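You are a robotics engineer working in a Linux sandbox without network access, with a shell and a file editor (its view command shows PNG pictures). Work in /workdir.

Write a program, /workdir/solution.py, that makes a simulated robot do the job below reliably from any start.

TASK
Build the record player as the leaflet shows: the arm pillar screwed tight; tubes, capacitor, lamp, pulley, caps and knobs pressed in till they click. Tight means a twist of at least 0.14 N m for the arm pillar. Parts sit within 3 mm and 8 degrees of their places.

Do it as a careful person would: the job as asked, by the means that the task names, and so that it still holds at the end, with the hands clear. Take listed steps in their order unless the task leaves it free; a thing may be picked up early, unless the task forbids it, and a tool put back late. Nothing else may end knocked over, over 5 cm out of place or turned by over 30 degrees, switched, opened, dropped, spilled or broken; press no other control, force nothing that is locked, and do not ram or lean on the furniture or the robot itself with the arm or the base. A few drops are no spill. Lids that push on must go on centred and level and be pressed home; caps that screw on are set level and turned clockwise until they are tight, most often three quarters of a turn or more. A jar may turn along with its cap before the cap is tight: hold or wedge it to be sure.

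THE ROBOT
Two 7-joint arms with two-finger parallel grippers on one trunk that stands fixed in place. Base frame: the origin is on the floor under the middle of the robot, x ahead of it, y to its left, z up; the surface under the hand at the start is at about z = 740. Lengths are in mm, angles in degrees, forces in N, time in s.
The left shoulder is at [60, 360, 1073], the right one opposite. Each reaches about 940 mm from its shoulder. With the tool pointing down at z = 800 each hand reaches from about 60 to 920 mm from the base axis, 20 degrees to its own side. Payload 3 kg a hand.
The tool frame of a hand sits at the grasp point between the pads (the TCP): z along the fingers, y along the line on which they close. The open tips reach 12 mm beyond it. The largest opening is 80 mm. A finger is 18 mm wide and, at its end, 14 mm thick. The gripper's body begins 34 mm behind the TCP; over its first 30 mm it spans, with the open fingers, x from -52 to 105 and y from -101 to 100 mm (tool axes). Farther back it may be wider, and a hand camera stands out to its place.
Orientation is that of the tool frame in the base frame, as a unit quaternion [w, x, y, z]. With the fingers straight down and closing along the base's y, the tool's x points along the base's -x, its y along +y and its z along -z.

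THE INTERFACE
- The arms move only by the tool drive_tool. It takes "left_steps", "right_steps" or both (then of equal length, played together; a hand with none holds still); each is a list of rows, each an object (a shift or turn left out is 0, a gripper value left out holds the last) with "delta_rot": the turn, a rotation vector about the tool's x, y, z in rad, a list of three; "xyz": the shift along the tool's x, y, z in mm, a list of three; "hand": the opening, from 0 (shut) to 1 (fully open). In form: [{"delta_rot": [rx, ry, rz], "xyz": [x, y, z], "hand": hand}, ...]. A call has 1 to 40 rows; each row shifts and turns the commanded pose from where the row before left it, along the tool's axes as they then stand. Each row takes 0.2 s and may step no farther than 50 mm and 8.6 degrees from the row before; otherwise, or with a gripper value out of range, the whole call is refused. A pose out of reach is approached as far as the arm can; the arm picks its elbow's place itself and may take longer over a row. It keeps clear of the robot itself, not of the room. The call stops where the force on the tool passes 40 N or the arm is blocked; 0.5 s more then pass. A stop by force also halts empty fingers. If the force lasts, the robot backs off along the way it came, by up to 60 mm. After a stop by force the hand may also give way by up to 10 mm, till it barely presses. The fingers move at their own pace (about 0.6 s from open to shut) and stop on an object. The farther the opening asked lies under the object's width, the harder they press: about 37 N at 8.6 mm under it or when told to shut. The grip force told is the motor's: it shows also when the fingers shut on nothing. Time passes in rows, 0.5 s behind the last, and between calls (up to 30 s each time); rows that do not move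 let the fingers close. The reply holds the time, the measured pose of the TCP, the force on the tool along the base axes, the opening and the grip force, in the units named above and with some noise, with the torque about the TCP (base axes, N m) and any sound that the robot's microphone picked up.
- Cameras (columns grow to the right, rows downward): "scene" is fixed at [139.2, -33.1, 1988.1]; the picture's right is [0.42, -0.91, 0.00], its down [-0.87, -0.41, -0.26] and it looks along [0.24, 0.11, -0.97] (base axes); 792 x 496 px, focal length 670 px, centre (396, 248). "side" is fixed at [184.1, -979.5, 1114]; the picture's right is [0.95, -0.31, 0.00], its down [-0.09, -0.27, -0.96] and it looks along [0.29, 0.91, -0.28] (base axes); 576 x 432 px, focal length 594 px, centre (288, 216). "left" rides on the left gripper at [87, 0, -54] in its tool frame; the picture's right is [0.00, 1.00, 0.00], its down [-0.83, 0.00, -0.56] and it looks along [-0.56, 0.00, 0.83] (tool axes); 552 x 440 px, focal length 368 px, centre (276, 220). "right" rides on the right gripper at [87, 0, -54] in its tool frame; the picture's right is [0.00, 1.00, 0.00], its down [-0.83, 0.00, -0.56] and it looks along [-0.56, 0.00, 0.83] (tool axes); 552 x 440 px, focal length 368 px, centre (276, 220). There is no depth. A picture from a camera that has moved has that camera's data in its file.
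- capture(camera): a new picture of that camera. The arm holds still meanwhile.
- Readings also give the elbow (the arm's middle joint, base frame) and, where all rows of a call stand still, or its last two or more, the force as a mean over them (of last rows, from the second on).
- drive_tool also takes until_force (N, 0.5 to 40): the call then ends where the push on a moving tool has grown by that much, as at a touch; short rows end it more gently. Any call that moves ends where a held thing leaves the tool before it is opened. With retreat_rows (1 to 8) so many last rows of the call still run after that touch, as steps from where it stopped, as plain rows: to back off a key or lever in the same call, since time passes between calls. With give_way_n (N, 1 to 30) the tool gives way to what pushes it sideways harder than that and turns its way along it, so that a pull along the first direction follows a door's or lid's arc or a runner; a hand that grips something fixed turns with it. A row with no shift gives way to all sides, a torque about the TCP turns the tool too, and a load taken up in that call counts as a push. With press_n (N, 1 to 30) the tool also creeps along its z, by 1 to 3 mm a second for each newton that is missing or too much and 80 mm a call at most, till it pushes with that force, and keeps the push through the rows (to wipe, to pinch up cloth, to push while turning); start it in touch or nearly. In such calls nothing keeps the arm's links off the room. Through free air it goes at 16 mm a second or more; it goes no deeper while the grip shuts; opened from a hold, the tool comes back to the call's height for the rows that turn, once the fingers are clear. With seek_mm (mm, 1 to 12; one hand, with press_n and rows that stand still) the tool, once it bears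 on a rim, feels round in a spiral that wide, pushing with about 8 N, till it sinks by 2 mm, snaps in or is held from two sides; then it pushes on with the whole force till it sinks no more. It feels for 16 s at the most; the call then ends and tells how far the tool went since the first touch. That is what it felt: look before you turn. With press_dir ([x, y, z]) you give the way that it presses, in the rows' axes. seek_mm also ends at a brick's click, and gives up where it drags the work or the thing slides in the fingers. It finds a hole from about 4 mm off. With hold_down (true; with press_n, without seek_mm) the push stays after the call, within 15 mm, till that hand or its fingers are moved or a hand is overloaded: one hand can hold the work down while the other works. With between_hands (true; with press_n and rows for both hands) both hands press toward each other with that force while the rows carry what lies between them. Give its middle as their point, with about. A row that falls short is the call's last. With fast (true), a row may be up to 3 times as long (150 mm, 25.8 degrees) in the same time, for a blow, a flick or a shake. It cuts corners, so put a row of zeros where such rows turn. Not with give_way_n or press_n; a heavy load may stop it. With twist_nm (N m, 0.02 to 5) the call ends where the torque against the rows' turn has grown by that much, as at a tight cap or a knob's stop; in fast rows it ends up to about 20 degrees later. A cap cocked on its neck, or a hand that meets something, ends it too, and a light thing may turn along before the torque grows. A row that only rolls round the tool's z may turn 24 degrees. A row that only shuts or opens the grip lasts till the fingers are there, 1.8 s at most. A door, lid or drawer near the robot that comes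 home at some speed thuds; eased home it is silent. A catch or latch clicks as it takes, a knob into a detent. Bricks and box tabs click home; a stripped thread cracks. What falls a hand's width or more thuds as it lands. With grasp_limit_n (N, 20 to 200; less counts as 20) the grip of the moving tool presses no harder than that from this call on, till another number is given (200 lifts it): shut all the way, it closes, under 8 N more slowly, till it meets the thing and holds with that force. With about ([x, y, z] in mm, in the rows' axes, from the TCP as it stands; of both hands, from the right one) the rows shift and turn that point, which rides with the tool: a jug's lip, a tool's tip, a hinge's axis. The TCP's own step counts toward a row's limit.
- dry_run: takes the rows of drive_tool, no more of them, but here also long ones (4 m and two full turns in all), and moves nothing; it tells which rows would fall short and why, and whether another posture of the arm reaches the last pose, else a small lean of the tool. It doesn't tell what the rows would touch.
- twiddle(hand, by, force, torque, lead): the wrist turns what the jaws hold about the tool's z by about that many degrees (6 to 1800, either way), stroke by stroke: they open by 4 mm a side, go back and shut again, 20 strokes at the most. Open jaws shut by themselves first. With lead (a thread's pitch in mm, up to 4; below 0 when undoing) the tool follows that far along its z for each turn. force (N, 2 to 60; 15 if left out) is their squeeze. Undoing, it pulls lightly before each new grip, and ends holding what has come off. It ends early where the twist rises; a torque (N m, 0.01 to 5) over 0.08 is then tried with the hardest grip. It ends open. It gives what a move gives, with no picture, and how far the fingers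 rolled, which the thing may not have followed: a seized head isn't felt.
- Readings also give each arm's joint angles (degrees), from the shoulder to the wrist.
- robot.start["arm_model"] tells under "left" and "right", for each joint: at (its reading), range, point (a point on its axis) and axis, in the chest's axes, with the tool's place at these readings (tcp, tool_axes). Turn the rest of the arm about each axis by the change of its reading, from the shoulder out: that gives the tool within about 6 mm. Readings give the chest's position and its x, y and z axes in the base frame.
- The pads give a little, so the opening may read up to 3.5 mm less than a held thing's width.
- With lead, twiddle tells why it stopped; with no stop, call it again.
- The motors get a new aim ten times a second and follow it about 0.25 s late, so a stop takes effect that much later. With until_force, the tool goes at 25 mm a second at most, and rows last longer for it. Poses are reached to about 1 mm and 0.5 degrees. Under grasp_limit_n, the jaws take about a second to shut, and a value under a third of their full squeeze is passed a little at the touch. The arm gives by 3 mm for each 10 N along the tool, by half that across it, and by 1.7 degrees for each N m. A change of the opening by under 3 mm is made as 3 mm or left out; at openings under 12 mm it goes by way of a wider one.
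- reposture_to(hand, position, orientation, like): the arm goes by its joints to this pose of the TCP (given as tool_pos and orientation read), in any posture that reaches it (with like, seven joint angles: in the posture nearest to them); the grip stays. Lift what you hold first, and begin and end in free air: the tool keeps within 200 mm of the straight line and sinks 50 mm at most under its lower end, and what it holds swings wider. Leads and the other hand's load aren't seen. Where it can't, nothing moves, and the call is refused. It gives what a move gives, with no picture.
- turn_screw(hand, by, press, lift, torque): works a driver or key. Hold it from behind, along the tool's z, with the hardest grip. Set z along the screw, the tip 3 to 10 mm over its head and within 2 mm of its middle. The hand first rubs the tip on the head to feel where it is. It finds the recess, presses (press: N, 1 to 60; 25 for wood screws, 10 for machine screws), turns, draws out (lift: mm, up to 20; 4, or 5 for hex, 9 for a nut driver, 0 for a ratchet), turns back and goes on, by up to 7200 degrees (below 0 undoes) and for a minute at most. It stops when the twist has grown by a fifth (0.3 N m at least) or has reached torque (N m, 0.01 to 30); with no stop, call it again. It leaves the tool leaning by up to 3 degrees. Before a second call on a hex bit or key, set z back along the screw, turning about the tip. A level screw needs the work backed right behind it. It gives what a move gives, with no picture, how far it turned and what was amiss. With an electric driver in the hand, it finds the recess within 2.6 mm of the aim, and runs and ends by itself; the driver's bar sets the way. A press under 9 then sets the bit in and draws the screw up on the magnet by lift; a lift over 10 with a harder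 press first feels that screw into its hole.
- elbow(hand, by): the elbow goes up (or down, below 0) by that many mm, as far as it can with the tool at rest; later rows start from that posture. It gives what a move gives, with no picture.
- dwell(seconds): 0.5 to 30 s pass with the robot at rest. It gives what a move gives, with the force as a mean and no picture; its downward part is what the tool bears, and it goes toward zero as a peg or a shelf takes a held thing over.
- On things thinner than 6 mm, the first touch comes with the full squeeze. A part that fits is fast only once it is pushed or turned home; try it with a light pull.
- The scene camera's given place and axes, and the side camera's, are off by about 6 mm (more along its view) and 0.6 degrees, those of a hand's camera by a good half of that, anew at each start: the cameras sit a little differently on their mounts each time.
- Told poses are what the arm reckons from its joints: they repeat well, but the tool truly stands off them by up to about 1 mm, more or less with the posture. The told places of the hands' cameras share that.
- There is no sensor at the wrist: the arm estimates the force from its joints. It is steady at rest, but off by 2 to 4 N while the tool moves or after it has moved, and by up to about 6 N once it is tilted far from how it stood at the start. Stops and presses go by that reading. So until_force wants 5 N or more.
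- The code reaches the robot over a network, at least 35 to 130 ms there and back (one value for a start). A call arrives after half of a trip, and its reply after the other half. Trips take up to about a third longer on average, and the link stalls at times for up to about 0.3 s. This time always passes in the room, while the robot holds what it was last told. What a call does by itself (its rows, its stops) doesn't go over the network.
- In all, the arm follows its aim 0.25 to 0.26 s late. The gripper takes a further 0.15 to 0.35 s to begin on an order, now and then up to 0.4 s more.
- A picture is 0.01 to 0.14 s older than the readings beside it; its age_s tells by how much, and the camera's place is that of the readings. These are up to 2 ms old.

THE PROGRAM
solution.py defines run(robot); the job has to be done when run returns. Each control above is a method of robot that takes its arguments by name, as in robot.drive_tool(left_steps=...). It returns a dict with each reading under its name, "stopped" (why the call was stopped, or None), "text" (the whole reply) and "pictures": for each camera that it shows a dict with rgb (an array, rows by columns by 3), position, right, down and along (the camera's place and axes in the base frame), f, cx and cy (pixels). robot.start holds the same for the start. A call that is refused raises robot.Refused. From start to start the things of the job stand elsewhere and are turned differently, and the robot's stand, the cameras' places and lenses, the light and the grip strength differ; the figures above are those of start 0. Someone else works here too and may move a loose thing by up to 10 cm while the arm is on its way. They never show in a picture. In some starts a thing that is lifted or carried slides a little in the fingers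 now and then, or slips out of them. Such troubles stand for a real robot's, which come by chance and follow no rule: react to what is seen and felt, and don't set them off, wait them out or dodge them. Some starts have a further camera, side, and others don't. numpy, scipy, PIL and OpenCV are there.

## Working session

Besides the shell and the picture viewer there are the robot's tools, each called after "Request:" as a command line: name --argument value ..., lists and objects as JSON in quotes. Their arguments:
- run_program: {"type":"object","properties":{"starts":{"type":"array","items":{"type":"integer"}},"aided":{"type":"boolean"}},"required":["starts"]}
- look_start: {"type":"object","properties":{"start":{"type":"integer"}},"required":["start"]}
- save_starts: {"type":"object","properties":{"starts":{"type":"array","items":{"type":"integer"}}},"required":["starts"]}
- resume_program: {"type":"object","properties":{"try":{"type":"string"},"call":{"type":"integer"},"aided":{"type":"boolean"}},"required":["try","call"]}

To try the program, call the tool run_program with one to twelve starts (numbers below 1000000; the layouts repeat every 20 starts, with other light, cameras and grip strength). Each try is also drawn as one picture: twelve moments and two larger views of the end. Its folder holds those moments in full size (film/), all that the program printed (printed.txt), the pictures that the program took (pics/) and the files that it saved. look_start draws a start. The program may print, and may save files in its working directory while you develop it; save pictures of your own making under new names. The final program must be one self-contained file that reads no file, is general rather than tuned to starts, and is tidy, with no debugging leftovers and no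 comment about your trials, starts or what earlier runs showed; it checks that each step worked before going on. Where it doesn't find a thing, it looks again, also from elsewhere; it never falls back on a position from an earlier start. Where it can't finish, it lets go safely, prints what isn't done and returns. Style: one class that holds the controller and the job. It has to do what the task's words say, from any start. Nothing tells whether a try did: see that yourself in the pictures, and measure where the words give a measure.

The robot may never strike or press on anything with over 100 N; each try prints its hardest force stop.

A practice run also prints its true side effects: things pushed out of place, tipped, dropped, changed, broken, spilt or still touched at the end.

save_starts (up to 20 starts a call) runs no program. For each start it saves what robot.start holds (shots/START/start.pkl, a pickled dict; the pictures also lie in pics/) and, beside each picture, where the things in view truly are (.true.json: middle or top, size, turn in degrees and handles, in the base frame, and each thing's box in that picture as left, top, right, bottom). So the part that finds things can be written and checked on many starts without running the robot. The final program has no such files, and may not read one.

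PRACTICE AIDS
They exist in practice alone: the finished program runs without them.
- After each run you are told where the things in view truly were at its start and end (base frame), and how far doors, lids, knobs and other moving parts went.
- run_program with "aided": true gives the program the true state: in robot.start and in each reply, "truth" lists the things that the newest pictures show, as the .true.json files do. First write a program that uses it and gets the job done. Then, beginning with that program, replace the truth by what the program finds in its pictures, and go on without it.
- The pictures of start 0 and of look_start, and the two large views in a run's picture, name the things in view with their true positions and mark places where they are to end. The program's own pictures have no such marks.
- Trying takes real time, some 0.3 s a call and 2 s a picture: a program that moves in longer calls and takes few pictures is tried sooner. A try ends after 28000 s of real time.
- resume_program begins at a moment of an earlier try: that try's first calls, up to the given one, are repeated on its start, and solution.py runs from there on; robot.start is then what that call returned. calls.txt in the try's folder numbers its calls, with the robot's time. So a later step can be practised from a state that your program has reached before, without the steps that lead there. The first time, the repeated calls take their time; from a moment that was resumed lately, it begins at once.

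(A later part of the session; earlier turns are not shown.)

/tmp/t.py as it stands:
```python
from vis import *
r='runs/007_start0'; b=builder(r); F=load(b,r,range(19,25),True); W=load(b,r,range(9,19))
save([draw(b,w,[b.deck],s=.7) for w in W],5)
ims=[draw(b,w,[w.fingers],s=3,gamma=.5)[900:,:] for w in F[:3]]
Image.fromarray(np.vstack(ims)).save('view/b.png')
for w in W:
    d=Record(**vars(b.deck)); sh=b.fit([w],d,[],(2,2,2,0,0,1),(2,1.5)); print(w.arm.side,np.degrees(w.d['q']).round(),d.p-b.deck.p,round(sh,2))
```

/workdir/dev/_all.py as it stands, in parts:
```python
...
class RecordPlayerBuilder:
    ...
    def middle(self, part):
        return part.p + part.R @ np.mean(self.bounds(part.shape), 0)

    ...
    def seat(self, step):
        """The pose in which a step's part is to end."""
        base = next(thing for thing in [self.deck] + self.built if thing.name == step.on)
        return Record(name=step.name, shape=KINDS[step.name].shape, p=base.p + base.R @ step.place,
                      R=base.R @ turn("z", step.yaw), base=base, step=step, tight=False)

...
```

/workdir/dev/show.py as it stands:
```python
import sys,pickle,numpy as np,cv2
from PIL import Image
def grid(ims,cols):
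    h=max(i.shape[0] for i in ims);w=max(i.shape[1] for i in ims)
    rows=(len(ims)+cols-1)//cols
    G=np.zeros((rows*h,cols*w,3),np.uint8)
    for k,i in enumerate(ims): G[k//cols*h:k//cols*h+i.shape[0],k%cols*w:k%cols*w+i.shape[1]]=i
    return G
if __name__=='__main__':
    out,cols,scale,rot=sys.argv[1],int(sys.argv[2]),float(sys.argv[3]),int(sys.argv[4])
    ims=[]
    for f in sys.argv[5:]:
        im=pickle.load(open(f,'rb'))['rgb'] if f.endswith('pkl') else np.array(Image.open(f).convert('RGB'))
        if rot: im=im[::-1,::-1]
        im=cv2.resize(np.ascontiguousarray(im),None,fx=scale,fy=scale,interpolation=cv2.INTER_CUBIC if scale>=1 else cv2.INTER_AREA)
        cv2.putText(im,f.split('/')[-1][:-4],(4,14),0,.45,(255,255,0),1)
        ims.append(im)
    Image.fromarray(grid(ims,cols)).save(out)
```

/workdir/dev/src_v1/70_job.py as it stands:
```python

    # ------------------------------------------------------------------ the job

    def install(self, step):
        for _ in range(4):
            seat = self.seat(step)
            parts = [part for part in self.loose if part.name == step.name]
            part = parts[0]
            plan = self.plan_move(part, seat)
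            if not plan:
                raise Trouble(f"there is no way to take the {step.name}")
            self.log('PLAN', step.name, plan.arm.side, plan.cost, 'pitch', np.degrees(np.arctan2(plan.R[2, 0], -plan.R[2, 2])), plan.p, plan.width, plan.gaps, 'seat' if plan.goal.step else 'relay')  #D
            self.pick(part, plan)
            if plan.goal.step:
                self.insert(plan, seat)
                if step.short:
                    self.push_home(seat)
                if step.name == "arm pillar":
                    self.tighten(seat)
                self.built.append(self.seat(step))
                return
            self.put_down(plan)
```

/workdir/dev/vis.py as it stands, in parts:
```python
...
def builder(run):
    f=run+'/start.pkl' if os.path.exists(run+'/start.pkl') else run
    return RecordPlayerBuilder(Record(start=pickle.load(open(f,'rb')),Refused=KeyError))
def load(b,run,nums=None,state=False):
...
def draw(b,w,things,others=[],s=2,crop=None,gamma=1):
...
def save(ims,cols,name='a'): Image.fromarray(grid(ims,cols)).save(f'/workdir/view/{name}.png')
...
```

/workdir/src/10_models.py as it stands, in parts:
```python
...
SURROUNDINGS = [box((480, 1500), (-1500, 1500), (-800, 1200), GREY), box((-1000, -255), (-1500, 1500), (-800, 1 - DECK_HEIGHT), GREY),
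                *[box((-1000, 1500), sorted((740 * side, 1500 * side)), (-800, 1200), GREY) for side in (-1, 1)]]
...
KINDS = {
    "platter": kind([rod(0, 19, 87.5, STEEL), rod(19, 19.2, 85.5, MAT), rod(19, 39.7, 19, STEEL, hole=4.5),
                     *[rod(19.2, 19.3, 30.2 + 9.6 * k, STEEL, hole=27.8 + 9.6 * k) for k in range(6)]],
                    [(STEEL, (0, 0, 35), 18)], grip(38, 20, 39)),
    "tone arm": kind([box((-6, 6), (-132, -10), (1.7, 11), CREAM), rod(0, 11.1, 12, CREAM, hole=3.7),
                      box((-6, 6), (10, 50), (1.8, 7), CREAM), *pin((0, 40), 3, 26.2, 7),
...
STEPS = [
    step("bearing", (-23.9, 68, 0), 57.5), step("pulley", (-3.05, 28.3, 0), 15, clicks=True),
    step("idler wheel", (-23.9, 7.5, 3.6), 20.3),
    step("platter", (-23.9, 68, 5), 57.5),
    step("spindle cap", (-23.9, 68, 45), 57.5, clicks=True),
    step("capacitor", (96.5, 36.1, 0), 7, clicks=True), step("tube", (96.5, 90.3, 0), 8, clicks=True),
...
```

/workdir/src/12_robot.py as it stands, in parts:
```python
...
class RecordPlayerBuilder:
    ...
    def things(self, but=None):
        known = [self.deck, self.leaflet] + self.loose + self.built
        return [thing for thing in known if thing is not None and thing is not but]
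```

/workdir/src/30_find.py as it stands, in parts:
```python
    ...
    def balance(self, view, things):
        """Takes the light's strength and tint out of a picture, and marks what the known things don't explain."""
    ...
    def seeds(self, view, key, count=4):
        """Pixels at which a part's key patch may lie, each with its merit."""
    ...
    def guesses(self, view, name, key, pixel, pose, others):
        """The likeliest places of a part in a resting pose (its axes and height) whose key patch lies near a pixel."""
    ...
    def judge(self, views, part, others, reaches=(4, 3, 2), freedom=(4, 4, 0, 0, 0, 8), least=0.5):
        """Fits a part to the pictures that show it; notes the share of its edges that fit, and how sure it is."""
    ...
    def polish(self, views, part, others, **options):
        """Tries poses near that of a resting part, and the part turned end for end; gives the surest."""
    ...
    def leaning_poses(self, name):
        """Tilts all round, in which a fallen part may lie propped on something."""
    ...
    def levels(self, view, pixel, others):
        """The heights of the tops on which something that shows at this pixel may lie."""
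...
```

```bash
cd /workdir; cat src/60_handle.py src/70_job.py src/99_run.py
```

```text
    # ------------------------------------------------------------------ taking and laying down

    def recheck(self, arm, part):
        """Looks at a part from the hand that is about to take it; tells whether it lies as was planned for."""
        view, others = self.look(arm), self.things(but=part)
        self.balance(view, self.things())
        found = [self.polish([view], part, others, least=0.15, freedom=(4, 4, 0.4, 0, 0, 8))]
        if found[0].sure < 0.55 and found[0].share < 0.8:
            self.balance(view, others)
            pose = max(self.resting_poses(part.name), key=lambda pose: pose[0][2] @ part.R[2])
            found += self.candidates([view], part.name, [pose], others, 1)
        seen = max(found, key=lambda new: new.sure - np.linalg.norm(new.p - part.p) / 1000)
        self.log('recheck', part.name, seen.sure, seen.share, seen.p - part.p, np.degrees(rotvec(seen.R @ part.R.T))[2], len(found))  #D
        if seen.sure < DOUBTFUL and seen.share < 0.75:
            self.forget(part)
            raise Trouble(f"the {part.name} isn't where it was")
        ways = self.ways(seen)
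        seen.p, seen.R = np.r_[seen.p[:2], part.p[2] if seen is found[0] else seen.p[2]], ways[(ways * part.R).sum((1, 2)).argmax()]
        shift, angle = self.middle(seen) - self.middle(part), rotvec(seen.R @ part.R.T)
        part.p, part.R = seen.p, seen.R
        return np.linalg.norm(shift) < 3.5 and np.degrees(np.linalg.norm(angle)) < 4

    def pick(self, part, plan):
        """Takes a part up; tells whether it did, or found that the part's pose calls for a new plan."""
        arm, part.R = plan.arm, plan.ways[0]
        self.attempt = Record(arm=arm, p=part.p + part.R @ plan.p, R=part.R @ plan.R)
        self.travel(arm, plan.hovers[0])
        self.set_opening(arm, plan.width + 2 * plan.gaps[0], grasp_limit_n=200)
        for _ in range(2):
            if not self.recheck(arm, part):
                self.withdraw(arm, self.attempt.p[2])
                return False
            p, R = part.p + part.R @ plan.p, part.R @ plan.R
            self.approach(arm, p + NEAR * UP, R)
        self.aim(arm, p + NEAR * UP, R)
        if self.lower(arm, p, R) > 1.5:
            raise Trouble(f"the fingers met something beside the {part.name}")
        self.pause(arm, 2)
        load = Record(name=part.name, shape=part.shape, p=(part.p - arm.p) @ arm.R, R=plan.R.T)
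        load.p[1] = (-plan.p @ plan.R)[1]
        self.log('at grasp', (arm.p - p) @ R, np.degrees(rotvec(R.T @ arm.R)))  #D
        self.set_opening(arm, 0)
        self.log('grip', arm.width, plan.width, arm.force)  #D
        if not (-3.5 < arm.width - plan.width < 2.5 if plan.firm else arm.width > 0.6 * plan.width):
            self.set_opening(arm, plan.width + 2 * plan.gaps[0])
            self.forget(part)
            self.ghosts.append(part)
            raise Trouble(f"the fingers didn't close on the {part.name}")
        arm.load, load.width, load.gap = load, arm.width, plan.gaps[-1]
        self.forget(part)
        return True

    def withdraw(self, arm, level):
        """Brings the hand back to its waiting height above a level."""
        if arm.p[2] < level + HOVER - 5:
            self.rise(arm, level + HOVER - arm.p[2])

    @staticmethod
    def carried(arm):
        """The load in the base frame."""
        return Record(name=arm.load.name, shape=arm.load.shape, p=arm.p + arm.R @ arm.load.p, R=arm.R @ arm.load.R)

    @staticmethod
    def carrying(arm, goal, height):
        """The tool's pose that has the load at a height above the goal."""
        R = goal.R @ arm.load.R.T
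        return goal.p + height * UP - R @ arm.load.p, R

    def release(self, arm):
        """Lets go of the load and takes the hand up."""
        load, arm.load = arm.load, None
        self.set_opening(arm, load.width + 2 * load.gap + 1)
        self.rise(arm, HOVER)

    def put_down(self, plan):
        """Lays the load on a free spot of the table."""
        arm, rest = plan.arm, copy(plan.ends[-1])
        rest.R, arm.load.gap = plan.ways[-1], plan.gaps[-1]
        self.attempt = Record(arm=arm, p=rest.p + rest.R @ plan.p, R=rest.R @ plan.R)
        self.carry(arm, *self.carrying(arm, rest, 0), plan.hovers[-1])
        short = self.lower(arm, *self.carrying(arm, rest, -1.5), 6)
        self.log('put down', rest.p, short)  #D
        self.loose.append(self.carried(arm))
        self.loose[-1].p[2], self.loose[-1].R = rest.p[2], rest.R
        if short > 5:
            self.mishap = rest.p
        self.release(arm)

    def set_aside(self, arm):
        """Lays down a load that can't go on to its seat, as it is held."""
        load, others = arm.load, self.things()
        hold = Record(R=load.R.T, p=-load.p[None] @ load.R, cost=np.zeros(1), width=load.width, firm=True)
        poses = sorted(self.resting_poses(load.name), key=lambda pose: -pose[0][2, 2])
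        for rest in self.rests(load, arm.p, others, poses):
            plan = self.plan([rest], [hold], others, arms=[arm])
            if plan and not self.blame(arm, (rest.p + plan.ways[0] @ plan.p)[None], (plan.ways[0] @ plan.R)[None]):
                return self.put_down(plan)
        raise Trouble(f"there is nowhere to lay down the {load.name}")

    # ------------------------------------------------------------------ seating

    def see_seat(self, arm, view, seat):
        """Measures where the seat lies for this hand in this posture."""
        base = copy(seat.base)
        others = self.things(but=seat.base) + ([self.carried(arm)] if arm.load else [])
        share = self.fit([view], base, others, (1, 1, 0.2, 0, 0, 0 if seat.base is self.deck else 1), (6, 4, 3, 2, 1.5))
        self.log('seat', share, base.p + base.R @ seat.step.place - seat.p)  #D
        if share > 0.4:
            seat.p = base.p + base.R @ seat.step.place

    def press(self, arm, force, calm, rows=10, **more):
        """Pushes straight down, yielding to what pushes the tool sideways more than it did in free air."""
        aside = (arm.force - calm) * [1, 1, 0]
        shift = unit(aside) * np.clip(0.15 * (np.linalg.norm(aside) - 3), 0, 1.5)
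        steps = [{"xyz": (shift @ arm.R).tolist()}] + [{"xyz": [0, 0, 0]}] * (rows - 1)
        reply = self.drive(arm, steps, press_n=force, press_dir=(-arm.R[2]).tolist(), **more)
        self.note(arm, f'press {force}', reply)  #D

    def bear_down(self, arm, floor, step, calm):
        """Pushes ever harder till the part clicks, or the tool is down at the floor, or it sinks no more; then eases off."""
        force, most = 12, 12 if step.screws or step.on != "chassis" else 30
        for _ in range(16):
            if self.clicked() or arm.p[2] < floor + (-4.0 if step.clicks else 0.7):
                break
            before = arm.p[2]
            self.press(arm, force, calm)
            sunk = before - arm.p[2]
            if force >= most and sunk < 0.3:
                break
            if sunk < 5:
                force = min(force + 6, most)
        reply = self.drive(arm, [{"xyz": (GIVE * ((arm.force - calm) @ arm.R)).tolist()}, {"xyz": [0, 0, 0]}])
        self.note(arm, 'after', reply)  #D

    def clicked(self):
        """Whether the part has been heard to snap in, and not to pop out again."""
        return self.heard.rfind("snap") > self.heard.rfind("pop")

    def insert(self, plan):
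        """Brings the load onto its pin or into its socket, presses it down and lets it go."""
        arm, step = plan.arm, plan.ends[-1].step
        seat = self.seat(step)
        seat.R = plan.ways[-1]
        self.attempt = Record(arm=arm, p=seat.p + seat.R @ plan.p, R=seat.R @ plan.R)
        self.carry(arm, *self.carrying(arm, seat, step.lead + 14), plan.hovers[-1])
        self.approach(arm, *self.carrying(arm, seat, step.lead + 14))
        self.see_seat(arm, self.look(arm), seat)
        self.aim(arm, *self.carrying(arm, seat, step.lead + 4))
        calm, floor, self.heard = arm.force, self.carrying(arm, seat, 0)[0][2], ""
        self.focus = seat  #D
        self.built.append(self.seat(step))
        for height, stride in ((step.lead - 6, GENTLE), (5, CAUTIOUS), (-2, GENTLE)):
            height = max(height, step.short or -2)
            if arm.p[2] > floor + height + 0.5:
                reply = self.glide(arm, *self.carrying(arm, seat, height), stride, until_force=8)
                self.note(arm, f'down {height:.1f} {bool(reply["stopped"])}', reply)  #D
                if reply["stopped"]:
                    break
        if arm.p[2] > floor + max(0.6 * step.lead, step.lead - 5, step.short + 1.5):
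            self.press(arm, 12, arm.force, 1, seek_mm=3)
            if arm.p[2] > floor + step.lead - 1.5 and not self.clicked():
                self.built.pop()
                raise Trouble(f"the {step.name} stands on the rim of its seat")
        if not step.short:
            self.bear_down(arm, floor, step, calm)
        self.look(arm)  #D
        self.release(arm)

    def inspect(self, seat):
        """The part that should be on a seat, as it is seen from two sides."""
        views, others = self.look_twice(self.middle(seat), 190, 40), self.things(but=seat)
        for view in views:
            deck = copy(self.deck)
            if self.fit([view], deck, self.things(but=self.deck), (1, 1, 1, 0, 0, 0), (4, 3, 2)) > 0.4:
                view.p = view.p + self.deck.p - deck.p
            self.balance(view, others)
        found = []
        for height in np.arange(0, seat.step.lead + 2, 3):
            part = copy(seat)
            part.p = seat.p + height * UP
            found.append(self.judge(views, part, others, (4, 3, 2, 2), (1.5, 1.5, 2, 2, 2, 2), 0.15))
        seen = max(found, key=lambda part: part.sure + part.share / 2)
        around = rotvec(seen.R @ seat.R.T) * [1, 1, bool(KINDS[seat.name].symmetry)]
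        seen.height, seen.aside = (self.middle(seen) - self.middle(seat))[2], np.hypot(*(self.middle(seen) - self.middle(seat))[:2])
        seen.askew = np.degrees(np.linalg.norm(around))
        self.log('inspect', seat.name, seen.sure, seen.share, 'h', seen.height, 'aside', seen.aside, 'askew', seen.askew, np.array([f.sure for f in found]) * 100)  #D
        return seen

    def come_down_on(self, seat, height, opening):
        """Brings an upright hand to just above a height over a seat; gives the arm and the tool's pose at that height."""
        p, others = seat.p + height * UP, self.things(but=seat)
        relief, R = self.relief(p, others), turn("z", np.arange(0, 360, 10.0)[:, None]) @ TOOL_DOWN
        crowding, places = np.concatenate([self.crowding(relief, p[None], way, opening, 0.0) for way in R]), np.tile(p, (len(R), 1))
        found = []
        for arm in self.arms:
            q, cost = self.postures(arm, places, R)
            above, reached = self.inverse(arm, places + HOVER * UP, R, q, 10)
            cost += crowding + self.strain(arm, above) + self.blame(arm, places, R)
            cost[~reached | (self.arm_gaps(arm, q, others) < 8)] = np.inf
            found.append((cost.min(), arm, above[cost.argmin()], R[cost.argmin()]))
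        cost, arm, q, R = min(found, key=lambda item: item[0])
        if not np.isfinite(cost):
            raise Trouble(f"the hand can't come down on the {seat.name}")
        self.attempt = Record(arm=arm, p=p, R=R)
        self.travel(arm, q)
        self.set_opening(arm, opening)
        self.approach(arm, p + 45 * UP, R)
        here = copy(seat)
        self.see_seat(arm, self.look(arm), here)
        return arm, here.p + height * UP, R

    def push_home(self, seat, height):
        """Presses with the fingertips on the top of a part that stands this high above its place."""
        top = max(solid.high[2] for solid in seat.shape if (solid.low[:2] < 15).all() and (solid.high[:2] > -15).all())
        arm, p, R = self.come_down_on(seat, height + top + TIP, 12.5 if seat.step.lead > top else 0.0)
        self.approach(arm, p + 8 * UP, R)
        self.aim(arm, p + 6 * UP, R)
        calm = arm.force
        self.focus = Record(p=p - height * UP)  #D
        self.lower(arm, p - 2 * UP, R)
        self.log('top', arm.p - p)  #D
        self.bear_down(arm, p[2] - height, seat.step, calm)
        self.rise(arm, HOVER + height)

    def tighten(self, seat):
        """Turns the pillar down on its stud till the twist is reached; one that has seized early is undone first."""
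        arm, p, R = self.come_down_on(seat, seat.shape[1].z1, 40.0)
        self.aim(arm, p + 40 * UP, R)
        if self.lower(arm, p, R) > 1.5:
            raise Trouble(f"the fingers met something beside the {seat.name}")
        if seat.tight:
            self.command("twiddle", hand=arm.side, by=-720, force=30, lead=-THREAD)
        for _ in range(3):
            reply = self.command("twiddle", hand=arm.side, by=900, force=30, torque=TWIST, lead=THREAD)
            self.focus = Record(p=p); self.note(arm, 'twiddle', reply)  #D
            seat.tight = "rose to the torque" in reply["text"]
            if seat.tight:
                break
        self.rise(arm, HOVER)

    def make_fast(self, seat):
        """Sees to it that a part which was let go on its seat has clicked, is tight or is seen to be down."""
        step, before = seat.step, np.inf
        if step.screws and not seat.tight:
            self.tighten(seat)
        for _ in range(4):
            if step.clicks and self.clicked():
                return
            seen = self.inspect(seat)
            there, down = seen.share > 0.47 or seat.tight, seen.height < (2.5 if step.screws else 1.8)
            stuck = not down and not step.screws and seen.height > before - 1
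            if not there or stuck or seen.aside > 2.7 or seen.askew > 6:
                self.built.pop()
                self.loose += [seen] * there
                raise Trouble(f"the {step.name} isn't on its seat")
            if down and not step.clicks and seat.tight == step.screws:
                seat.p, seat.R = np.r_[seen.p[:2], seat.p[2]], turn("z", np.degrees(rotvec(seen.R @ seat.R.T)[2])) @ seat.R
                return
            before = seen.height
            if step.screws:
                self.tighten(seat)
            else:
                self.push_home(seat, seen.height)
        if not (step.clicks and self.clicked()):
            self.doubts.append(f"the {step.name} is in its place, but hasn't been felt or heard to go fully home")

    # ------------------------------------------------------------------ the job

    def get_bearings(self):
        """Finds the chassis, the leaflet and all the parts, and sets the cameras right."""
        self.park()
        for shift in (0, 60, -60):
            views = self.survey(shift)
            self.deck = self.find_deck(views) or self.deck
            self.leaflet = self.deck and self.find_leaflet(views)
            if self.leaflet:
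                break
        if not self.deck:
            raise Trouble("the chassis isn't to be seen")
        self.surroundings = [Record(shape=SURROUNDINGS, p=self.deck.p, R=self.deck.R)]
        self.calibrate()
        for view in views:
            self.mount(view)
        self.leaflet = self.find_leaflet(views) or self.leaflet
        views = self.scan()
        if self.leaflet:
            self.fit(views, self.leaflet, [self.deck], (3, 3, 0.5, 0, 1, 1), (4, 3, 2), turn("z", np.degrees(np.arctan2(*self.leaflet.R[1::-1, 0]))))
        self.examine(views, fallen=False)
        self.search(self.missing())

    def examine(self, views, fallen=True):
        """Takes stock by these pictures, and looks more closely at what they newly show but not clearly."""
        known = list(self.loose)
        self.take_stock(views, fallen)
        for part in [part for part in self.loose if all(part is not old for old in known) and part.sure < CLEAR]:
            closer = self.look_twice(self.middle(part), 220, 15)
            if closer:
                self.forget(part)
                self.take_stock(closer, fallen)

    def search(self, names):
        """Looks over the whole table from one side after another, till none of these parts is missing."""
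        for yaw, slant in ((70, 24), (-70, 24), (0, 0), (0, 34)):
            if any(name in self.missing() for name in names):
                self.examine(self.scan(yaw, slant))

    def choose(self, step):
        """The plan that best brings a step on: its part to the seat, to a handier spot, or a neighbour out of its way."""
        if not any(part.name == step.name for part in self.loose):
            self.search([step.name])
        parts = [part for part in self.loose if part.name == step.name]
        if not parts:
            raise Trouble(f"the {step.name} isn't to be found")
        plans = list(filter(None, [self.plan_move(part, step) for part in parts]))
        plans = plans or list(filter(None, map(self.plan_clearing, parts)))
        if not plans:
            self.mishap = self.middle(parts[0])
            self.forget(parts[0])
            self.ghosts.append(parts[0])
            raise Trouble(f"there is no way to take the {step.name}")
        return min(plans, key=lambda plan: plan.cost)

    def clear_hands(self):
        """Takes the hands up from wherever they are, and lays down what they hold."""
        for arm in self.arms:
            if self.path_gaps(arm, arm.q[None], self.other(arm).q)[0] < 40 and arm.p[2] < self.table + 250:
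                self.rise(arm, HOVER)
            if arm.load:
                self.set_aside(arm)

    def install(self, step):
        """Does one of the leaflet's steps; after a mishap it sees how things lie, and tries another way."""
        self.failures, self.heard, reason, tries = [], "", "it never got to its seat", TRIES
        while tries > 0:
            self.attempt, tries = None, tries - 1
            try:
                if self.mishap is not None:
                    self.clear_hands()
                    self.examine(self.look_twice(self.mishap, 280, 15))
                    self.mishap = None
                if not (self.built and self.built[-1].step is step):
                    plan = self.choose(step)
                    self.log('PLAN', plan.ends[0].name, plan.arm.side, plan.cost, 'pitch', np.degrees(np.arctan2(plan.R[2, 0], -plan.R[2, 2])), plan.p, plan.width, np.array(plan.gaps), 'seat' if plan.ends[-1].step else 'relay')  #D
                    if not self.pick(plan.ends[0], plan):
                        continue
                    if not plan.ends[-1].step:
                        self.put_down(plan)
                        continue
                    self.insert(plan)
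                return self.make_fast(self.built[-1])
            except (Trouble, self.robot.Refused) as trouble:
                print(f"{step.name}: {trouble}")
                self.log('TROUBLE', step.name, trouble)  #D
                self.failures, reason = self.failures + [self.attempt] * bool(self.attempt), trouble
                tries -= 0 if self.attempt else 4
                if self.mishap is None:
                    self.mishap = (self.attempt or self.seat(step)).p
        raise Trouble(reason)

    def build(self):
        """Does the whole job, and tells how it ended."""
        done = 0
        try:
            self.get_bearings()
            for step in STEPS:
                self.install(step)
                done += 1
        except (Trouble, self.robot.Refused) as trouble:
            self.doubts.append(f"{trouble}; not fitted: {', '.join(step.name for step in STEPS[done:])}")
        try:
            self.clear_hands()
            self.final_look()  #D
            self.park()
        except (Trouble, self.robot.Refused) as trouble:
            self.doubts.append(f"the hands couldn't be taken away: {trouble}")
        for doubt in self.doubts:
            print("Not done:", doubt)
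        if not self.doubts:
            print(f"All {done} parts are fitted; the arm pillar was tightened to {TWIST} N m.")


def run(robot):
    RecordPlayerBuilder(robot).build()
```

```bash
cd /workdir; cat dev/vis.py dev/hooks.py dev/build.py dev/t.py dev/plantest.py
```

```text
import sys,glob,pickle,time,os
os.environ['OMP_NUM_THREADS']='1'; os.environ['OPENBLAS_NUM_THREADS']='1'
sys.path.insert(0,'/workdir/dev')
from PIL import Image
from show import grid
import build
_s=build.source(); exec(compile(_s,'/workdir/dev/_all.py','exec')); open('/workdir/dev/_all.py','w').write(_s) if os.environ.get('ALL','1')=='1' else 0
np.set_printoptions(precision=2,suppress=True,linewidth=170)
TN={'output transformer':'transformer','platter bearing':'bearing','motor pulley':'pulley','amplifier tube':'tube','pilot lamp':'lamp'}
def shape_of(n): return DECK if n=='chassis' else LEAFLET if n=='leaflet' else KINDS[n].shape
def unpack(t): return t and Record(name=t['name'],p=t['p'].copy(),R=t['R'].copy(),shape=shape_of(t['name']))
def builder(run):
    f=run+'/start.pkl' if os.path.exists(run+'/start.pkl') else run
    return RecordPlayerBuilder(Record(start=pickle.load(open(f,'rb')),Refused=KeyError))
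def load(b,run,nums=None,state=False):
    out=[]
    for f in sorted(glob.glob(run+'/shot_*.pkl')):
        n=int(os.path.basename(f).split('_')[1])
        if nums is not None and n not in nums: continue
        d=pickle.load(open(f,'rb')); arm=b.arms[d['cam']=='right']; arm.width=d['width']; arm.p,arm.R=d['tool']; arm.q=d['q']
        if state:
            arm.camera=Record(**d['camera']); b.table=d['table']; T=[unpack(t) for t in d['things']]
            b.deck=([t for t in T if t.name=='chassis']+[None])[0]; b.leaflet=([t for t in T if t.name=='leaflet']+[None])[0]
            b.loose=[t for t in T if t.name in KINDS]; arm.load=unpack(d['load'])
        w=b.view_of(arm,d); w.tag=d['tag']; w.n=n; w.d=d; out.append(w)
    return out
def draw(b,w,things,others=[],s=2,crop=None,gamma=1):
    im=cv2.resize((255*(w.rgb/255)**gamma).astype('u1'),None,fx=s,fy=s,interpolation=cv2.INTER_CUBIC)
    allp=[]
    for t in things:
        e=b.edges(w,t,[o for o in things+others+[w.fingers] if o is not t])
        if not len(e.pixels): continue
        off,st=b.match(w,e,2); allp.append(e.pixels)
        for p,o,k in zip(e.pixels,off,st):
            cv2.circle(im,tuple(np.round(((p+.5)*s-.5)*16).astype(int)),14,(0,255,0) if abs(o)<1 and k>.08 else (255,0,0),-1,cv2.LINE_AA,4)
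    if crop and allp:
        c=(np.vstack(allp).min(0)+np.vstack(allp).max(0))/2*s
        im=cv2.getRectSubPix(im,(crop,crop),(float(round(c[0])),float(round(c[1]))))
    return im
def save(ims,cols,name='a'): Image.fromarray(grid(ims,cols)).save(f'/workdir/view/{name}.png')
def adjust(b,x,prior,model,n_views,reaches=(4,3,2,2,1.5),verbose=True):
    """model(x,k)->(view,thing,others); x refined by edge matches"""
    x=np.array(x,float); x0=x.copy(); prior=np.array(prior,float)
    for reach in reaches:
        Js,rs,ws=[],[],[]
        for k in range(n_views):
            w,t,o=model(x,k); e=b.edges(w,t,o)
            if not len(e.pixels): continue
            off,st=b.match(w,e,reach)
            eye=(w.p-t.p)@t.R; lo,hi=b.bounds(t.shape); step=3*np.linalg.norm(eye-(lo+hi)/2)/w.f
            n0=len(b.outline(t.shape,eye,step)[0])
            J=np.zeros((len(off),len(x)))
            for i in np.flatnonzero(prior>0):
                for h in(1e-4,-1e-4):
                    y=x.copy(); y[i]+=h; w2,t2,_=model(y,k)
                    if t2.shape is t.shape and (t2.p==t.p).all() and (t2.R==t.R).all() and (w2.p==w.p).all() and (w2.R==w.R).all(): break
                    L=b.outline(t2.shape,(w2.p-t2.p)@t2.R,step)[0]
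                    if len(L)==n0:
                        J[:,i]=((b.project(w2,L[e.index]@t2.R.T+t2.p)-e.pixels)*e.normals).sum(1)/h; break
            Js.append(J*prior); rs.append(off); ws.append(np.clip((st-.05)/.25,0,1))
        J=np.vstack(Js); r=np.concatenate(rs); tr=np.concatenate(ws); d=np.zeros(len(x)); tot=np.where(prior>0,(x-x0)/np.maximum(prior,1e-9),0)
        for width in reach*np.array([1,.6,.4,.3,.3]):
            wt=tr/(1+((r-J@d)/width)**2)**2
            H=J.T@(J*wt[:,None])+np.eye(len(x)); d=np.linalg.solve(H,J.T@(wt*r)-tot)
        x+=d*prior
        res=r-J@d
    if verbose: print('n',len(r),'rms',np.sqrt((wt*res**2).sum()/wt.sum()),'inl',np.mean((np.abs(res)<1)&(tr>0)))
    return x,np.sqrt(np.diag(np.linalg.inv(H)))*prior

def prepared(r):
    """builder with deck, calibration and leaflet from an e5-type run, and its scan views"""
    b=builder(r); W=load(b,r,range(19,35),True); c=r+'/cal.pkl'
    if not os.path.exists(c):
        b.log=lambda *a: None
        pickle.dump(b.find_leaflet(W+load(b,r,range(1,19))),open(c,'wb')); del b.log
    b.leaflet=pickle.load(open(c,'rb'))
    return b,W

    def keep(self, arm, reply, tag=''):
        import pickle, inspect
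        self.n_shots = getattr(self, 'n_shots', 0) + 1
        names = [f.function for f in inspect.stack()[2:6]]
        tag = tag or '_'.join([n for n in names if n not in ('look_from', 'look', '<listcomp>')][:2])
        pack = lambda t: t and dict(name=t.name, p=t.p.copy(), R=t.R.copy())
        d = dict(reply['pictures'][arm.side], cam=arm.side, width=arm.width, camera=dict(vars(arm.camera)), tool=(arm.p, arm.R), q=arm.q, table=self.table,
                 load=pack(arm.load), things=[pack(t) for t in self.things()], built=len(self.built), tag=tag, truth=reply.get('truth'))
        pickle.dump(d, open(f'shot_{self.n_shots:03d}_{tag}.pkl', 'wb'))
        if self.n_shots == 1:
            pickle.dump({k: v for k, v in self.robot.start.items()}, open('start.pkl', 'wb'))

    def log(self, *a):
        import time
        np.set_printoptions(precision=1, suppress=True, linewidth=200)
        with open('log.txt', 'a') as f:
            print(f'[{getattr(self, "n_shots", 0)} {getattr(self, "n_shots", 0) + getattr(self, "n_calls", 0)} {getattr(self, "clock", 0):.0f}s]', *[round(float(x), 2) if isinstance(x, (float, np.floating)) else x for x in a], file=f)

    def note(self, arm, tag, reply):
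        lines = [l for l in reply['text'].splitlines() if not l.startswith(('left_', 'right_', 'time', 'chest', 'stops so')) and 'stopped in row' not in l and 'changed by' not in l and 'joints allow' not in l]
        at = (self.carried(arm).p if arm.load else arm.p) - self.focus.p
        self.log('   ', tag, at, 'F', arm.force, 'w', arm.width, *lines)

    def watch(self, control, arguments, reply):
        self.n_calls = getattr(self, 'n_calls', 0) + 1
        self.clock = reply['time']
        heard = [l for l in reply['text'].splitlines() if l.startswith('heard')]
        if heard and 'snap' not in heard[0] or reply['stopped'] and 'until_force' not in arguments and control != 'twiddle':
            self.log('   !', control, reply['stopped'], *heard, [k for k in arguments if 'steps' not in k])

    def final_look(self):
        if self.deck:
            for yaw in (0, 90, -90):
                self.look_at(self.deck.p + [0, 0, 20], 300, yaw, 34)
"""build.py [final | EXPERIMENT.py]: writes solution.py"""
import sys,glob,re
def source(mode=None):
    fs=sorted(glob.glob('/workdir/src/*.py'))
    body=''.join(open(f).read() for f in fs if not f.endswith('99_run.py'))
    tail=''.join(open(f).read() for f in fs if f.endswith('99_run.py'))
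    if mode=='final':
        return ''.join(l for l in (body+tail).splitlines(True) if not l.rstrip().endswith('#D'))
    return body+open('/workdir/dev/hooks.py').read()+(tail if not mode else '\n\n'+open(mode).read())
if __name__=='__main__':
    s=source(sys.argv[1] if len(sys.argv)>1 else None); compile(s,'solution.py','exec'); open('/workdir/solution.py','w').write(s); print(len(s.splitlines()),'lines')
from vis import *
r='runs/022_start7'; b=builder(r); b.log=print
W=load(b,r,[107,108],True); k=W[0].d['built']; b.loose=b.loose[:len(b.loose)-k]; b.built=[]
for st in STEPS[:k]: b.built.append(b.seat(st))
b.surroundings=[Record(shape=SURROUNDINGS,p=b.deck.p,R=b.deck.R)]
print(b.missing(),{n:len(b.leaning_poses(n)) for n in KINDS}); t0=time.time(); b.take_stock(W); print(time.time()-t0)
p=b.loose[-1]; print(p.name,b.middle(p),p.terms)
save([draw(b,w,[p],[b.deck],3,400) for w in W],2)
for a in b.arms: a.q=a.rest
from plantest import say
t0=time.time(); print(say(b.choose(STEPS[k])),time.time()-t0)
from vis import *
def world(s):
    r=(glob.glob(f'runs/009_start{s}')+glob.glob(f'runs/010_start{s}'))[0]; b,W=prepared(r); b.loose=pickle.load(open(r+'/loose.pkl','rb'))
    for p in b.loose: p.shape=KINDS[p.name].shape
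    b.surroundings=[Record(shape=SURROUNDINGS,p=b.deck.p,R=b.deck.R)]; b.log=lambda *a:None
    for a in b.arms: a.q=a.rest
    return b
say=lambda pl:'%s %s %.0f c%.1f h%.0f e%.0f w%.0f g%s'%(pl.ends[0].name,pl.arm.side[0],np.degrees(np.arctan2(pl.R[2,0],-pl.R[2,2])),pl.cost,pl.p[2],pl.p[0],pl.width,'/'.join('%g'%round(g) for g in pl.gaps))
def upto(b,name):
    for st in STEPS:
        if st.name==name: return st
        b.forget([p for p in b.loose if p.name==st.name][0]); b.built.append(b.seat(st))
def play(b,st,out):
    for k in range(5):
        try: pl=b.choose(st)
        except Trouble as e: out.append('NONE '+str(e)); b.built.append(b.seat(st)); return
        b.forget(pl.ends[0])
        if pl.ends[-1].step:
            if pl.cost>6 and st.name!='lamp' : out.append(say(pl))
            b.built.append(b.seat(st)); return
        out.append('RELAY '+say(pl)); r=pl.ends[-1]; b.loose.append(Record(name=r.name,shape=r.shape,p=r.p,R=pl.ways[-1]))
    out.append('LOOP '+st.name)
if __name__=='__main__':
  for s in sys.argv[1:]:
    s,*only=s.split(':'); b=world(s); out=[]; t0=time.time()
    for st in [upto(b,only[0])] if only else STEPS: play(b,st,out)
    print(s,round(time.time()-t0),'s:','; '.join(out),flush=True)
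```

```bash
cd /workdir; cat > dev/t.py <<'E'
from vis import *
r='runs/022_start7'; b=builder(r); b.log=print
W=load(b,r,[107,108],True); k=W[0].d['built']; b.loose=b.loose[:len(b.loose)-k]; b.built=[]
for st in STEPS[:k]: b.built.append(b.seat(st))
b.surroundings=[Record(shape=SURROUNDINGS,p=b.deck.p,R=b.deck.R)]
print([t for t in W[0].d['truth'] if 'transf' in t['name']])
ims=[]
for w in W:
    b.balance(w,b.things())
    im=w.rgb.astype('u1').copy()
    for m,px in b.seeds(w,KINDS['transformer'].keys[0]):
        print(w.n,m,px,list(b.levels(w,px,b.things()))); cv2.circle(im,tuple(px.astype(int)),4,(255,0,0),-1)
    ims+=[im,(np.dstack([w.odd]*3)*255).astype('u1')]
save(ims,2)
E
python dev/t.py
```

```text
[{'name': 'output transformer', 'centre': [431.0, -73.0, 824.0], 'size': [40.0, 34.0, 40.0], 'yaw': -65.0, 'tilt': 99, 'foot_top_z': [796.0, 852.0]}]
107 0.3949648 [498. 370.] [np.float64(802.1413649624703)]
107 0.20380752 [257.  83.] [np.float64(740.1413649624703)]
107 0.17544368 [280.  37.] [np.float64(740.1413649624703)]
107 0.10991454 [134. 334.] [np.float64(740.1413649624703)]
108 0.41104597 [61.  0.] [np.float64(740.1413649624703)]
108 0.20563279 [43. 74.] [np.float64(740.1413649624703)]
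108 0.17397209 [169. 295.] [np.float64(740.1413649624703)]
108 0.12024449 [245. 153.] [np.float64(802.1413649624703)]
```

View /workdir/view/a.png

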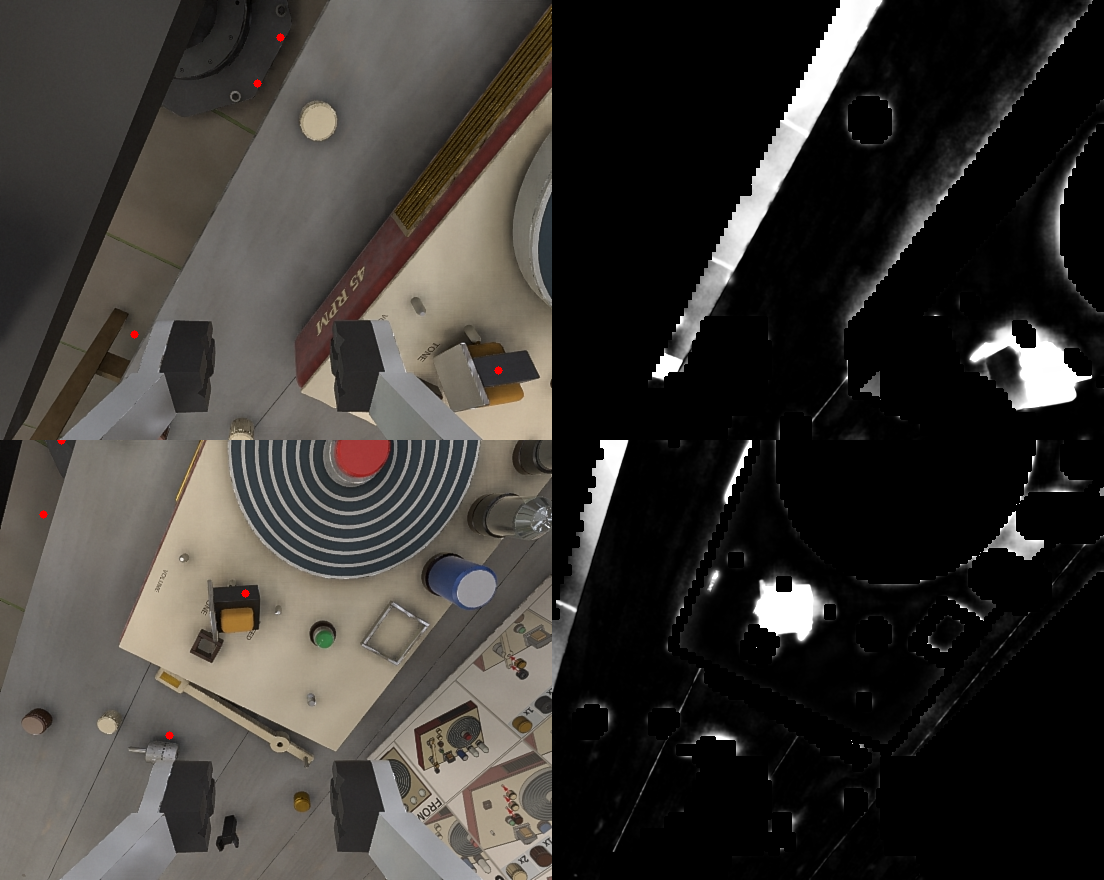

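```bash
cd /workdir; cat > dev/t.py <<'E'
from vis import *
r='runs/022_start7'; b=builder(r); b.log=print
W=load(b,r,[107,108],True); k=W[0].d['built']; b.loose=b.loose[:len(b.loose)-k]; b.built=[]
for st in STEPS[:k]: b.built.append(b.seat(st))
b.surroundings=[Record(shape=SURROUNDINGS,p=b.deck.p,R=b.deck.R)]
for w in W: b.balance(w,b.things())
name='transformer'; key=KINDS[name].keys[0]; O=b.things(); ims=[]
for w,px in ((W[0],np.array([498.,370])),(W[1],np.array([245.,153]))):
    t0=time.time(); F=[]
    for R,h in b.leaning_poses(name):
        for p in b.guesses(w,name,key,px,(R,802.1+h),O): F.append(p)
    t1=time.time()
    for p in F: b.judge(W,p,O,freedom=(4,4,3,6,6,8))
    F.sort(key=lambda p:-p.sure); print(len(b.leaning_poses(name)),len(F),t1-t0,time.time()-t1)
    for p in F[:4]:
        q=b.polish(W,p,O,freedom=(4,4,3,6,6,8)); print(p.sure,q.sure,np.array(q.terms),b.middle(q),np.degrees(np.arccos(q.R[2,2])))
    q=b.polish(W,F[0],O,freedom=(4,4,3,6,6,8)); ims+=[draw(b,v,[q],[b.deck],4,400) for v in W]
save(ims,2)
E
python dev/t.py
```

```text
50 5 24.601418495178223 0.29737329483032227
0.26550058495537404 0.3670429527908781 [0.71 0.35 0.76 2.  ] [431.17 -74.07 824.46] 98.95997153190557
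0.19620571232939021 0.21098922822562347 [0.46 0.28 0.77 2.  ] [421.57 -69.25 831.87] 64.44715230554267
0.18655607629627793 0.1930235829880364 [0.39 0.28 0.88 2.  ] [433.99 -68.92 822.14] 104.98742685529172
0.1095387977666932 0.112039947422686 [0.35 0.12 0.84 2.  ] [440.11 -69.38 826.05] 133.1116741283228
50 22 21.469802618026733 1.4230093955993652
0.3326458767596732 0.400277487901406 [0.76 0.35 0.78 2.  ] [430.13 -73.   823.67] 99.15389241425713
0.21082434480571288 0.2476683971536695 [0.49 0.31 0.8  2.  ] [430.23 -72.6  825.72] 56.0501685991071
0.20386992955343483 0.29403045374941655 [0.56 0.35 0.79 2.  ] [430.38 -72.34 824.67] 96.79588951266017
0.17623459967876126 0.2017533712576475 [0.38 0.32 0.87 2.  ] [434.2  -64.06 831.57] 74.07516363743441
```

View /workdir/view/a.png

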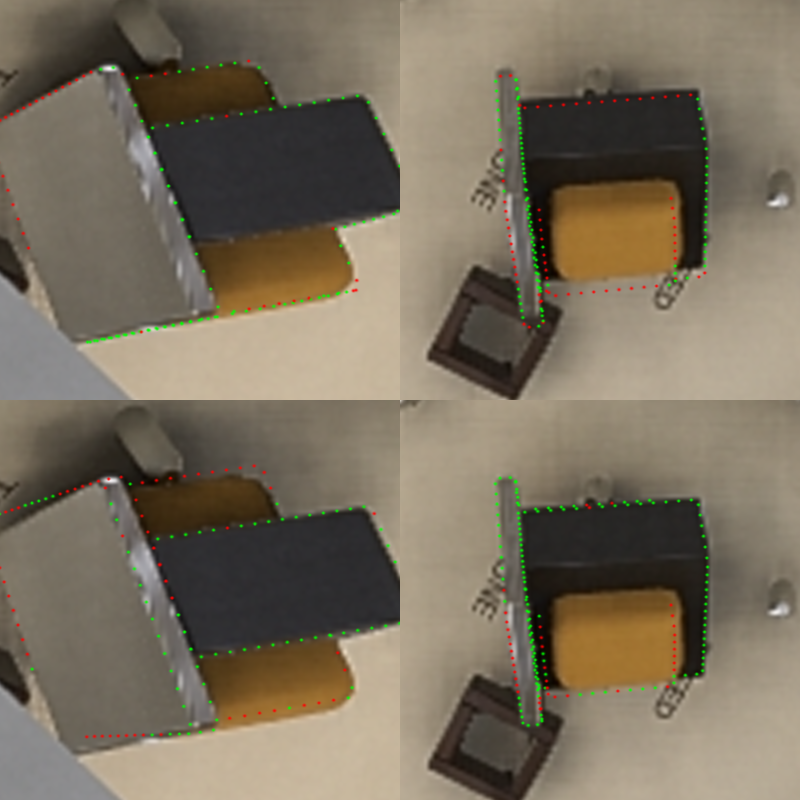

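```bash
cd /workdir; cat dev/colours.py | head -40; cat > dev/t.py <<'E'
from vis import *
r='runs/022_start7'; b=builder(r); b.log=print
W=load(b,r,[107,108],True); k=W[0].d['built']; b.loose=b.loose[:len(b.loose)-k]; b.built=[]
for st in STEPS[:k]: b.built.append(b.seat(st))
b.surroundings=[Record(shape=SURROUNDINGS,p=b.deck.p,R=b.deck.R)]
for w in W: b.balance(w,b.things())
w=W[1]
for nm,(x,y) in dict(coil=(238,180),core=(240,153),core2=(255,170),deck=(290,130),deck2=(190,160),table=(100,250),cap=(365,15),blue=(440,130),lamp=(323,196)).items(): print(nm,w.smooth[y,x],np.exp(w.plain[y,x]))
w=W[0]
for nm,(x,y) in dict(coil=(500,390),coil2=(487,350),core=(500,370),base=(455,375),deck=(470,280),table=(380,100),knob=(318,120)).items(): print(nm,w.smooth[y,x],np.exp(w.plain[y,x]))
E
python dev/t.py; ls runs/022_start7 | head -150 | tr '\n' ' '
```

```text
from vis import *
acc={}
for s in range(10):
    r=f'runs/009_start{s}'; b,W=prepared(r); T=pickle.load(open('dev/truths.pkl','rb'))[s].values(); L=pickle.load(open(r+'/loose.pkl','rb'))
    for w in W: b.balance(w,b.things())
    for p in L:
        p.shape=KINDS[p.name].shape; lo,hi=b.bounds(p.shape); ctr=p.p+p.R@((lo+hi)/2)
        e=min([np.linalg.norm(ctr[:2]-t['centre'][:2]) for t in T if TN.get(t['name'],t['name'])==p.name] or [0])
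        if e>1.5: continue
        for w in b.showing(W,p,b.things(),.9):
            c=b.project(w,ctr); g=c+np.stack(np.meshgrid(*[np.arange(-1,1,.04)*np.ptp((lo,hi))*.6]*2),-1).reshape(-1,2); g=g[b.in_frame(w,g)]
            _,col,idx=b.cast(w,g,[Record(shape=[q],p=p.p,R=p.R) for q in p.shape]+b.things()+[w.fingers]); seen=b.sample(w.plain,g)
            for i in range(len(p.shape)):
                if (idx==i).sum()>5: acc.setdefault((p.name,i),[]).append(np.median(seen[idx==i]-col[idx==i],0))
last=None
for (n,i),v in sorted(acc.items()):
    if n=='platter' and i>3: continue
    q=KINDS[n].shape[i]; print(('\n'+n if n!=last else ''),i,np.exp(q.colour+np.median(v,0)).round().astype(int).tolist(),'%.2f'%np.mean(v,1).std(),end=';'); last=n
coil [160 115  49] [206.57 149.31  62.29]
core [39 38 36] [62.16 59.9  52.66]
core2 [34 28 21] [48.63 42.75 32.5 ]
deck [139 128 110] [190.2  174.06 138.55]
deck2 [165 152 131] [199.54 181.79 144.29]
table [103  99  95] [103.69 103.14  98.7 ]
cap [161  56  55] [193.44  73.93  68.42]
blue [41 48 69] [ 71.18  82.44 105.03]
lamp [ 55 111  63] [ 76.45 143.86  77.87]
coil [100  71  31] [116.39  84.81  38.68]
coil2 [66 47 20] [109.36  79.42  36.44]
core [46 46 48] [66.04 64.57 62.12]
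base [117 110  97] [185.29 171.7  137.09]
deck [149 139 119] [202.09 184.81 146.98]
table [104 101  98] [108.88 109.26 104.69]
knob [185 171 143] [191.48 182.02 152.7 ]
calls.txt film film.png log.txt pics printed.txt shot_001_survey_get_bearings.pkl shot_002_survey_get_bearings.pkl shot_003_survey_get_bearings.pkl shot_004_survey_get_bearings.pkl shot_005_survey_get_bearings.pkl shot_006_survey_get_bearings.pkl shot_007_survey_get_bearings.pkl shot_008_survey_get_bearings.pkl shot_009_look_at_calibrate.pkl shot_010_look_at_calibrate.pkl shot_011_look_at_calibrate.pkl shot_012_look_at_calibrate.pkl shot_013_look_at_calibrate.pkl shot_014_look_at_calibrate.pkl shot_015_look_at_calibrate.pkl shot_016_look_at_calibrate.pkl shot_017_look_at_calibrate.pkl shot_018_look_at_calibrate.pkl shot_019_look_at_scan.pkl shot_020_look_at_scan.pkl shot_021_look_at_scan.pkl shot_022_look_at_scan.pkl shot_023_look_at_scan.pkl shot_024_look_at_scan.pkl shot_025_look_at_scan.pkl shot_026_look_at_scan.pkl shot_027_look_at_scan.pkl shot_028_look_at_scan.pkl shot_029_look_at_scan.pkl shot_030_look_at_scan.pkl shot_031_look_at_scan.pkl shot_032_look_at_scan.pkl shot_033_look_at_scan.pkl shot_034_look_at_scan.pkl shot_035_recheck_pick.pkl shot_036_recheck_pick.pkl shot_037_insert_install.pkl shot_038_insert_install.pkl shot_039_look_at_look_twice.pkl shot_040_look_at_look_twice.pkl shot_041_recheck_pick.pkl shot_042_recheck_pick.pkl shot_043_insert_install.pkl shot_044_insert_install.pkl shot_045_recheck_pick.pkl shot_046_recheck_pick.pkl shot_047_insert_install.pkl shot_048_insert_install.pkl shot_049_look_at_look_twice.pkl shot_050_look_at_look_twice.pkl shot_051_recheck_pick.pkl shot_052_recheck_pick.pkl shot_053_insert_install.pkl shot_054_insert_install.pkl shot_055_look_at_look_twice.pkl shot_056_look_at_look_twice.pkl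 shot_057_recheck_pick.pkl shot_058_recheck_pick.pkl shot_059_insert_install.pkl shot_060_insert_install.pkl shot_061_recheck_pick.pkl shot_062_recheck_pick.pkl shot_063_look_at_look_twice.pkl shot_064_look_at_look_twice.pkl shot_065_recheck_pick.pkl shot_066_recheck_pick.pkl shot_067_recheck_pick.pkl shot_068_recheck_pick.pkl shot_069_recheck_pick.pkl shot_070_insert_install.pkl shot_071_insert_install.pkl shot_072_recheck_pick.pkl shot_073_recheck_pick.pkl shot_074_insert_install.pkl shot_075_insert_install.pkl shot_076_recheck_pick.pkl shot_077_recheck_pick.pkl shot_078_insert_install.pkl shot_079_insert_install.pkl shot_080_recheck_pick.pkl shot_081_recheck_pick.pkl shot_082_insert_install.pkl shot_083_insert_install.pkl shot_084_look_at_look_twice.pkl shot_085_look_at_look_twice.pkl shot_086_come_down_on_push_home.pkl shot_087_recheck_pick.pkl shot_088_recheck_pick.pkl shot_089_look_at_scan.pkl shot_090_look_at_scan.pkl shot_091_look_at_scan.pkl shot_092_look_at_scan.pkl shot_093_look_at_scan.pkl shot_094_look_at_scan.pkl shot_095_look_at_scan.pkl shot_096_look_at_scan.pkl shot_097_look_at_scan.pkl shot_098_look_at_scan.pkl shot_099_look_at_scan.pkl shot_100_look_at_scan.pkl shot_101_look_at_scan.pkl shot_102_look_at_scan.pkl shot_103_look_at_scan.pkl shot_104_look_at_scan.pkl shot_105_look_at_scan.pkl shot_106_look_at_scan.pkl shot_107_look_at_scan.pkl shot_108_look_at_scan.pkl shot_109_look_at_scan.pkl shot_110_look_at_scan.pkl shot_111_look_at_scan.pkl shot_112_look_at_scan.pkl shot_113_look_at_scan.pkl shot_114_look_at_scan.pkl shot_115_look_at_scan.pkl shot_116_look_at_scan.pkl shot_117_look_at_scan.pkl shot_118_look_at_scan.pkl shot_119_look_at_scan.pkl shot_120_look_at_scan.pkl shot_121_look_at_scan.pkl shot_122_look_at_scan.pkl shot_123_look_at_scan.pkl shot_124_look_at_scan.pkl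 shot_125_look_at_scan.pkl shot_126_look_at_scan.pkl shot_127_look_at_scan.pkl shot_128_look_at_scan.pkl shot_129_look_at_scan.pkl shot_130_look_at_scan.pkl shot_131_look_at_scan.pkl shot_132_look_at_scan.pkl shot_133_look_at_scan.pkl shot_134_look_at_scan.pkl shot_135_look_at_scan.pkl shot_136_look_at_scan.pkl shot_137_look_at_scan.pkl shot_138_look_at_scan.pkl shot_139_look_at_scan.pkl shot_140_look_at_scan.pkl shot_141_look_at_scan.pkl shot_142_look_at_scan.pkl shot_143_look_at_scan.pkl shot_144_look_at_scan.pkl 
```

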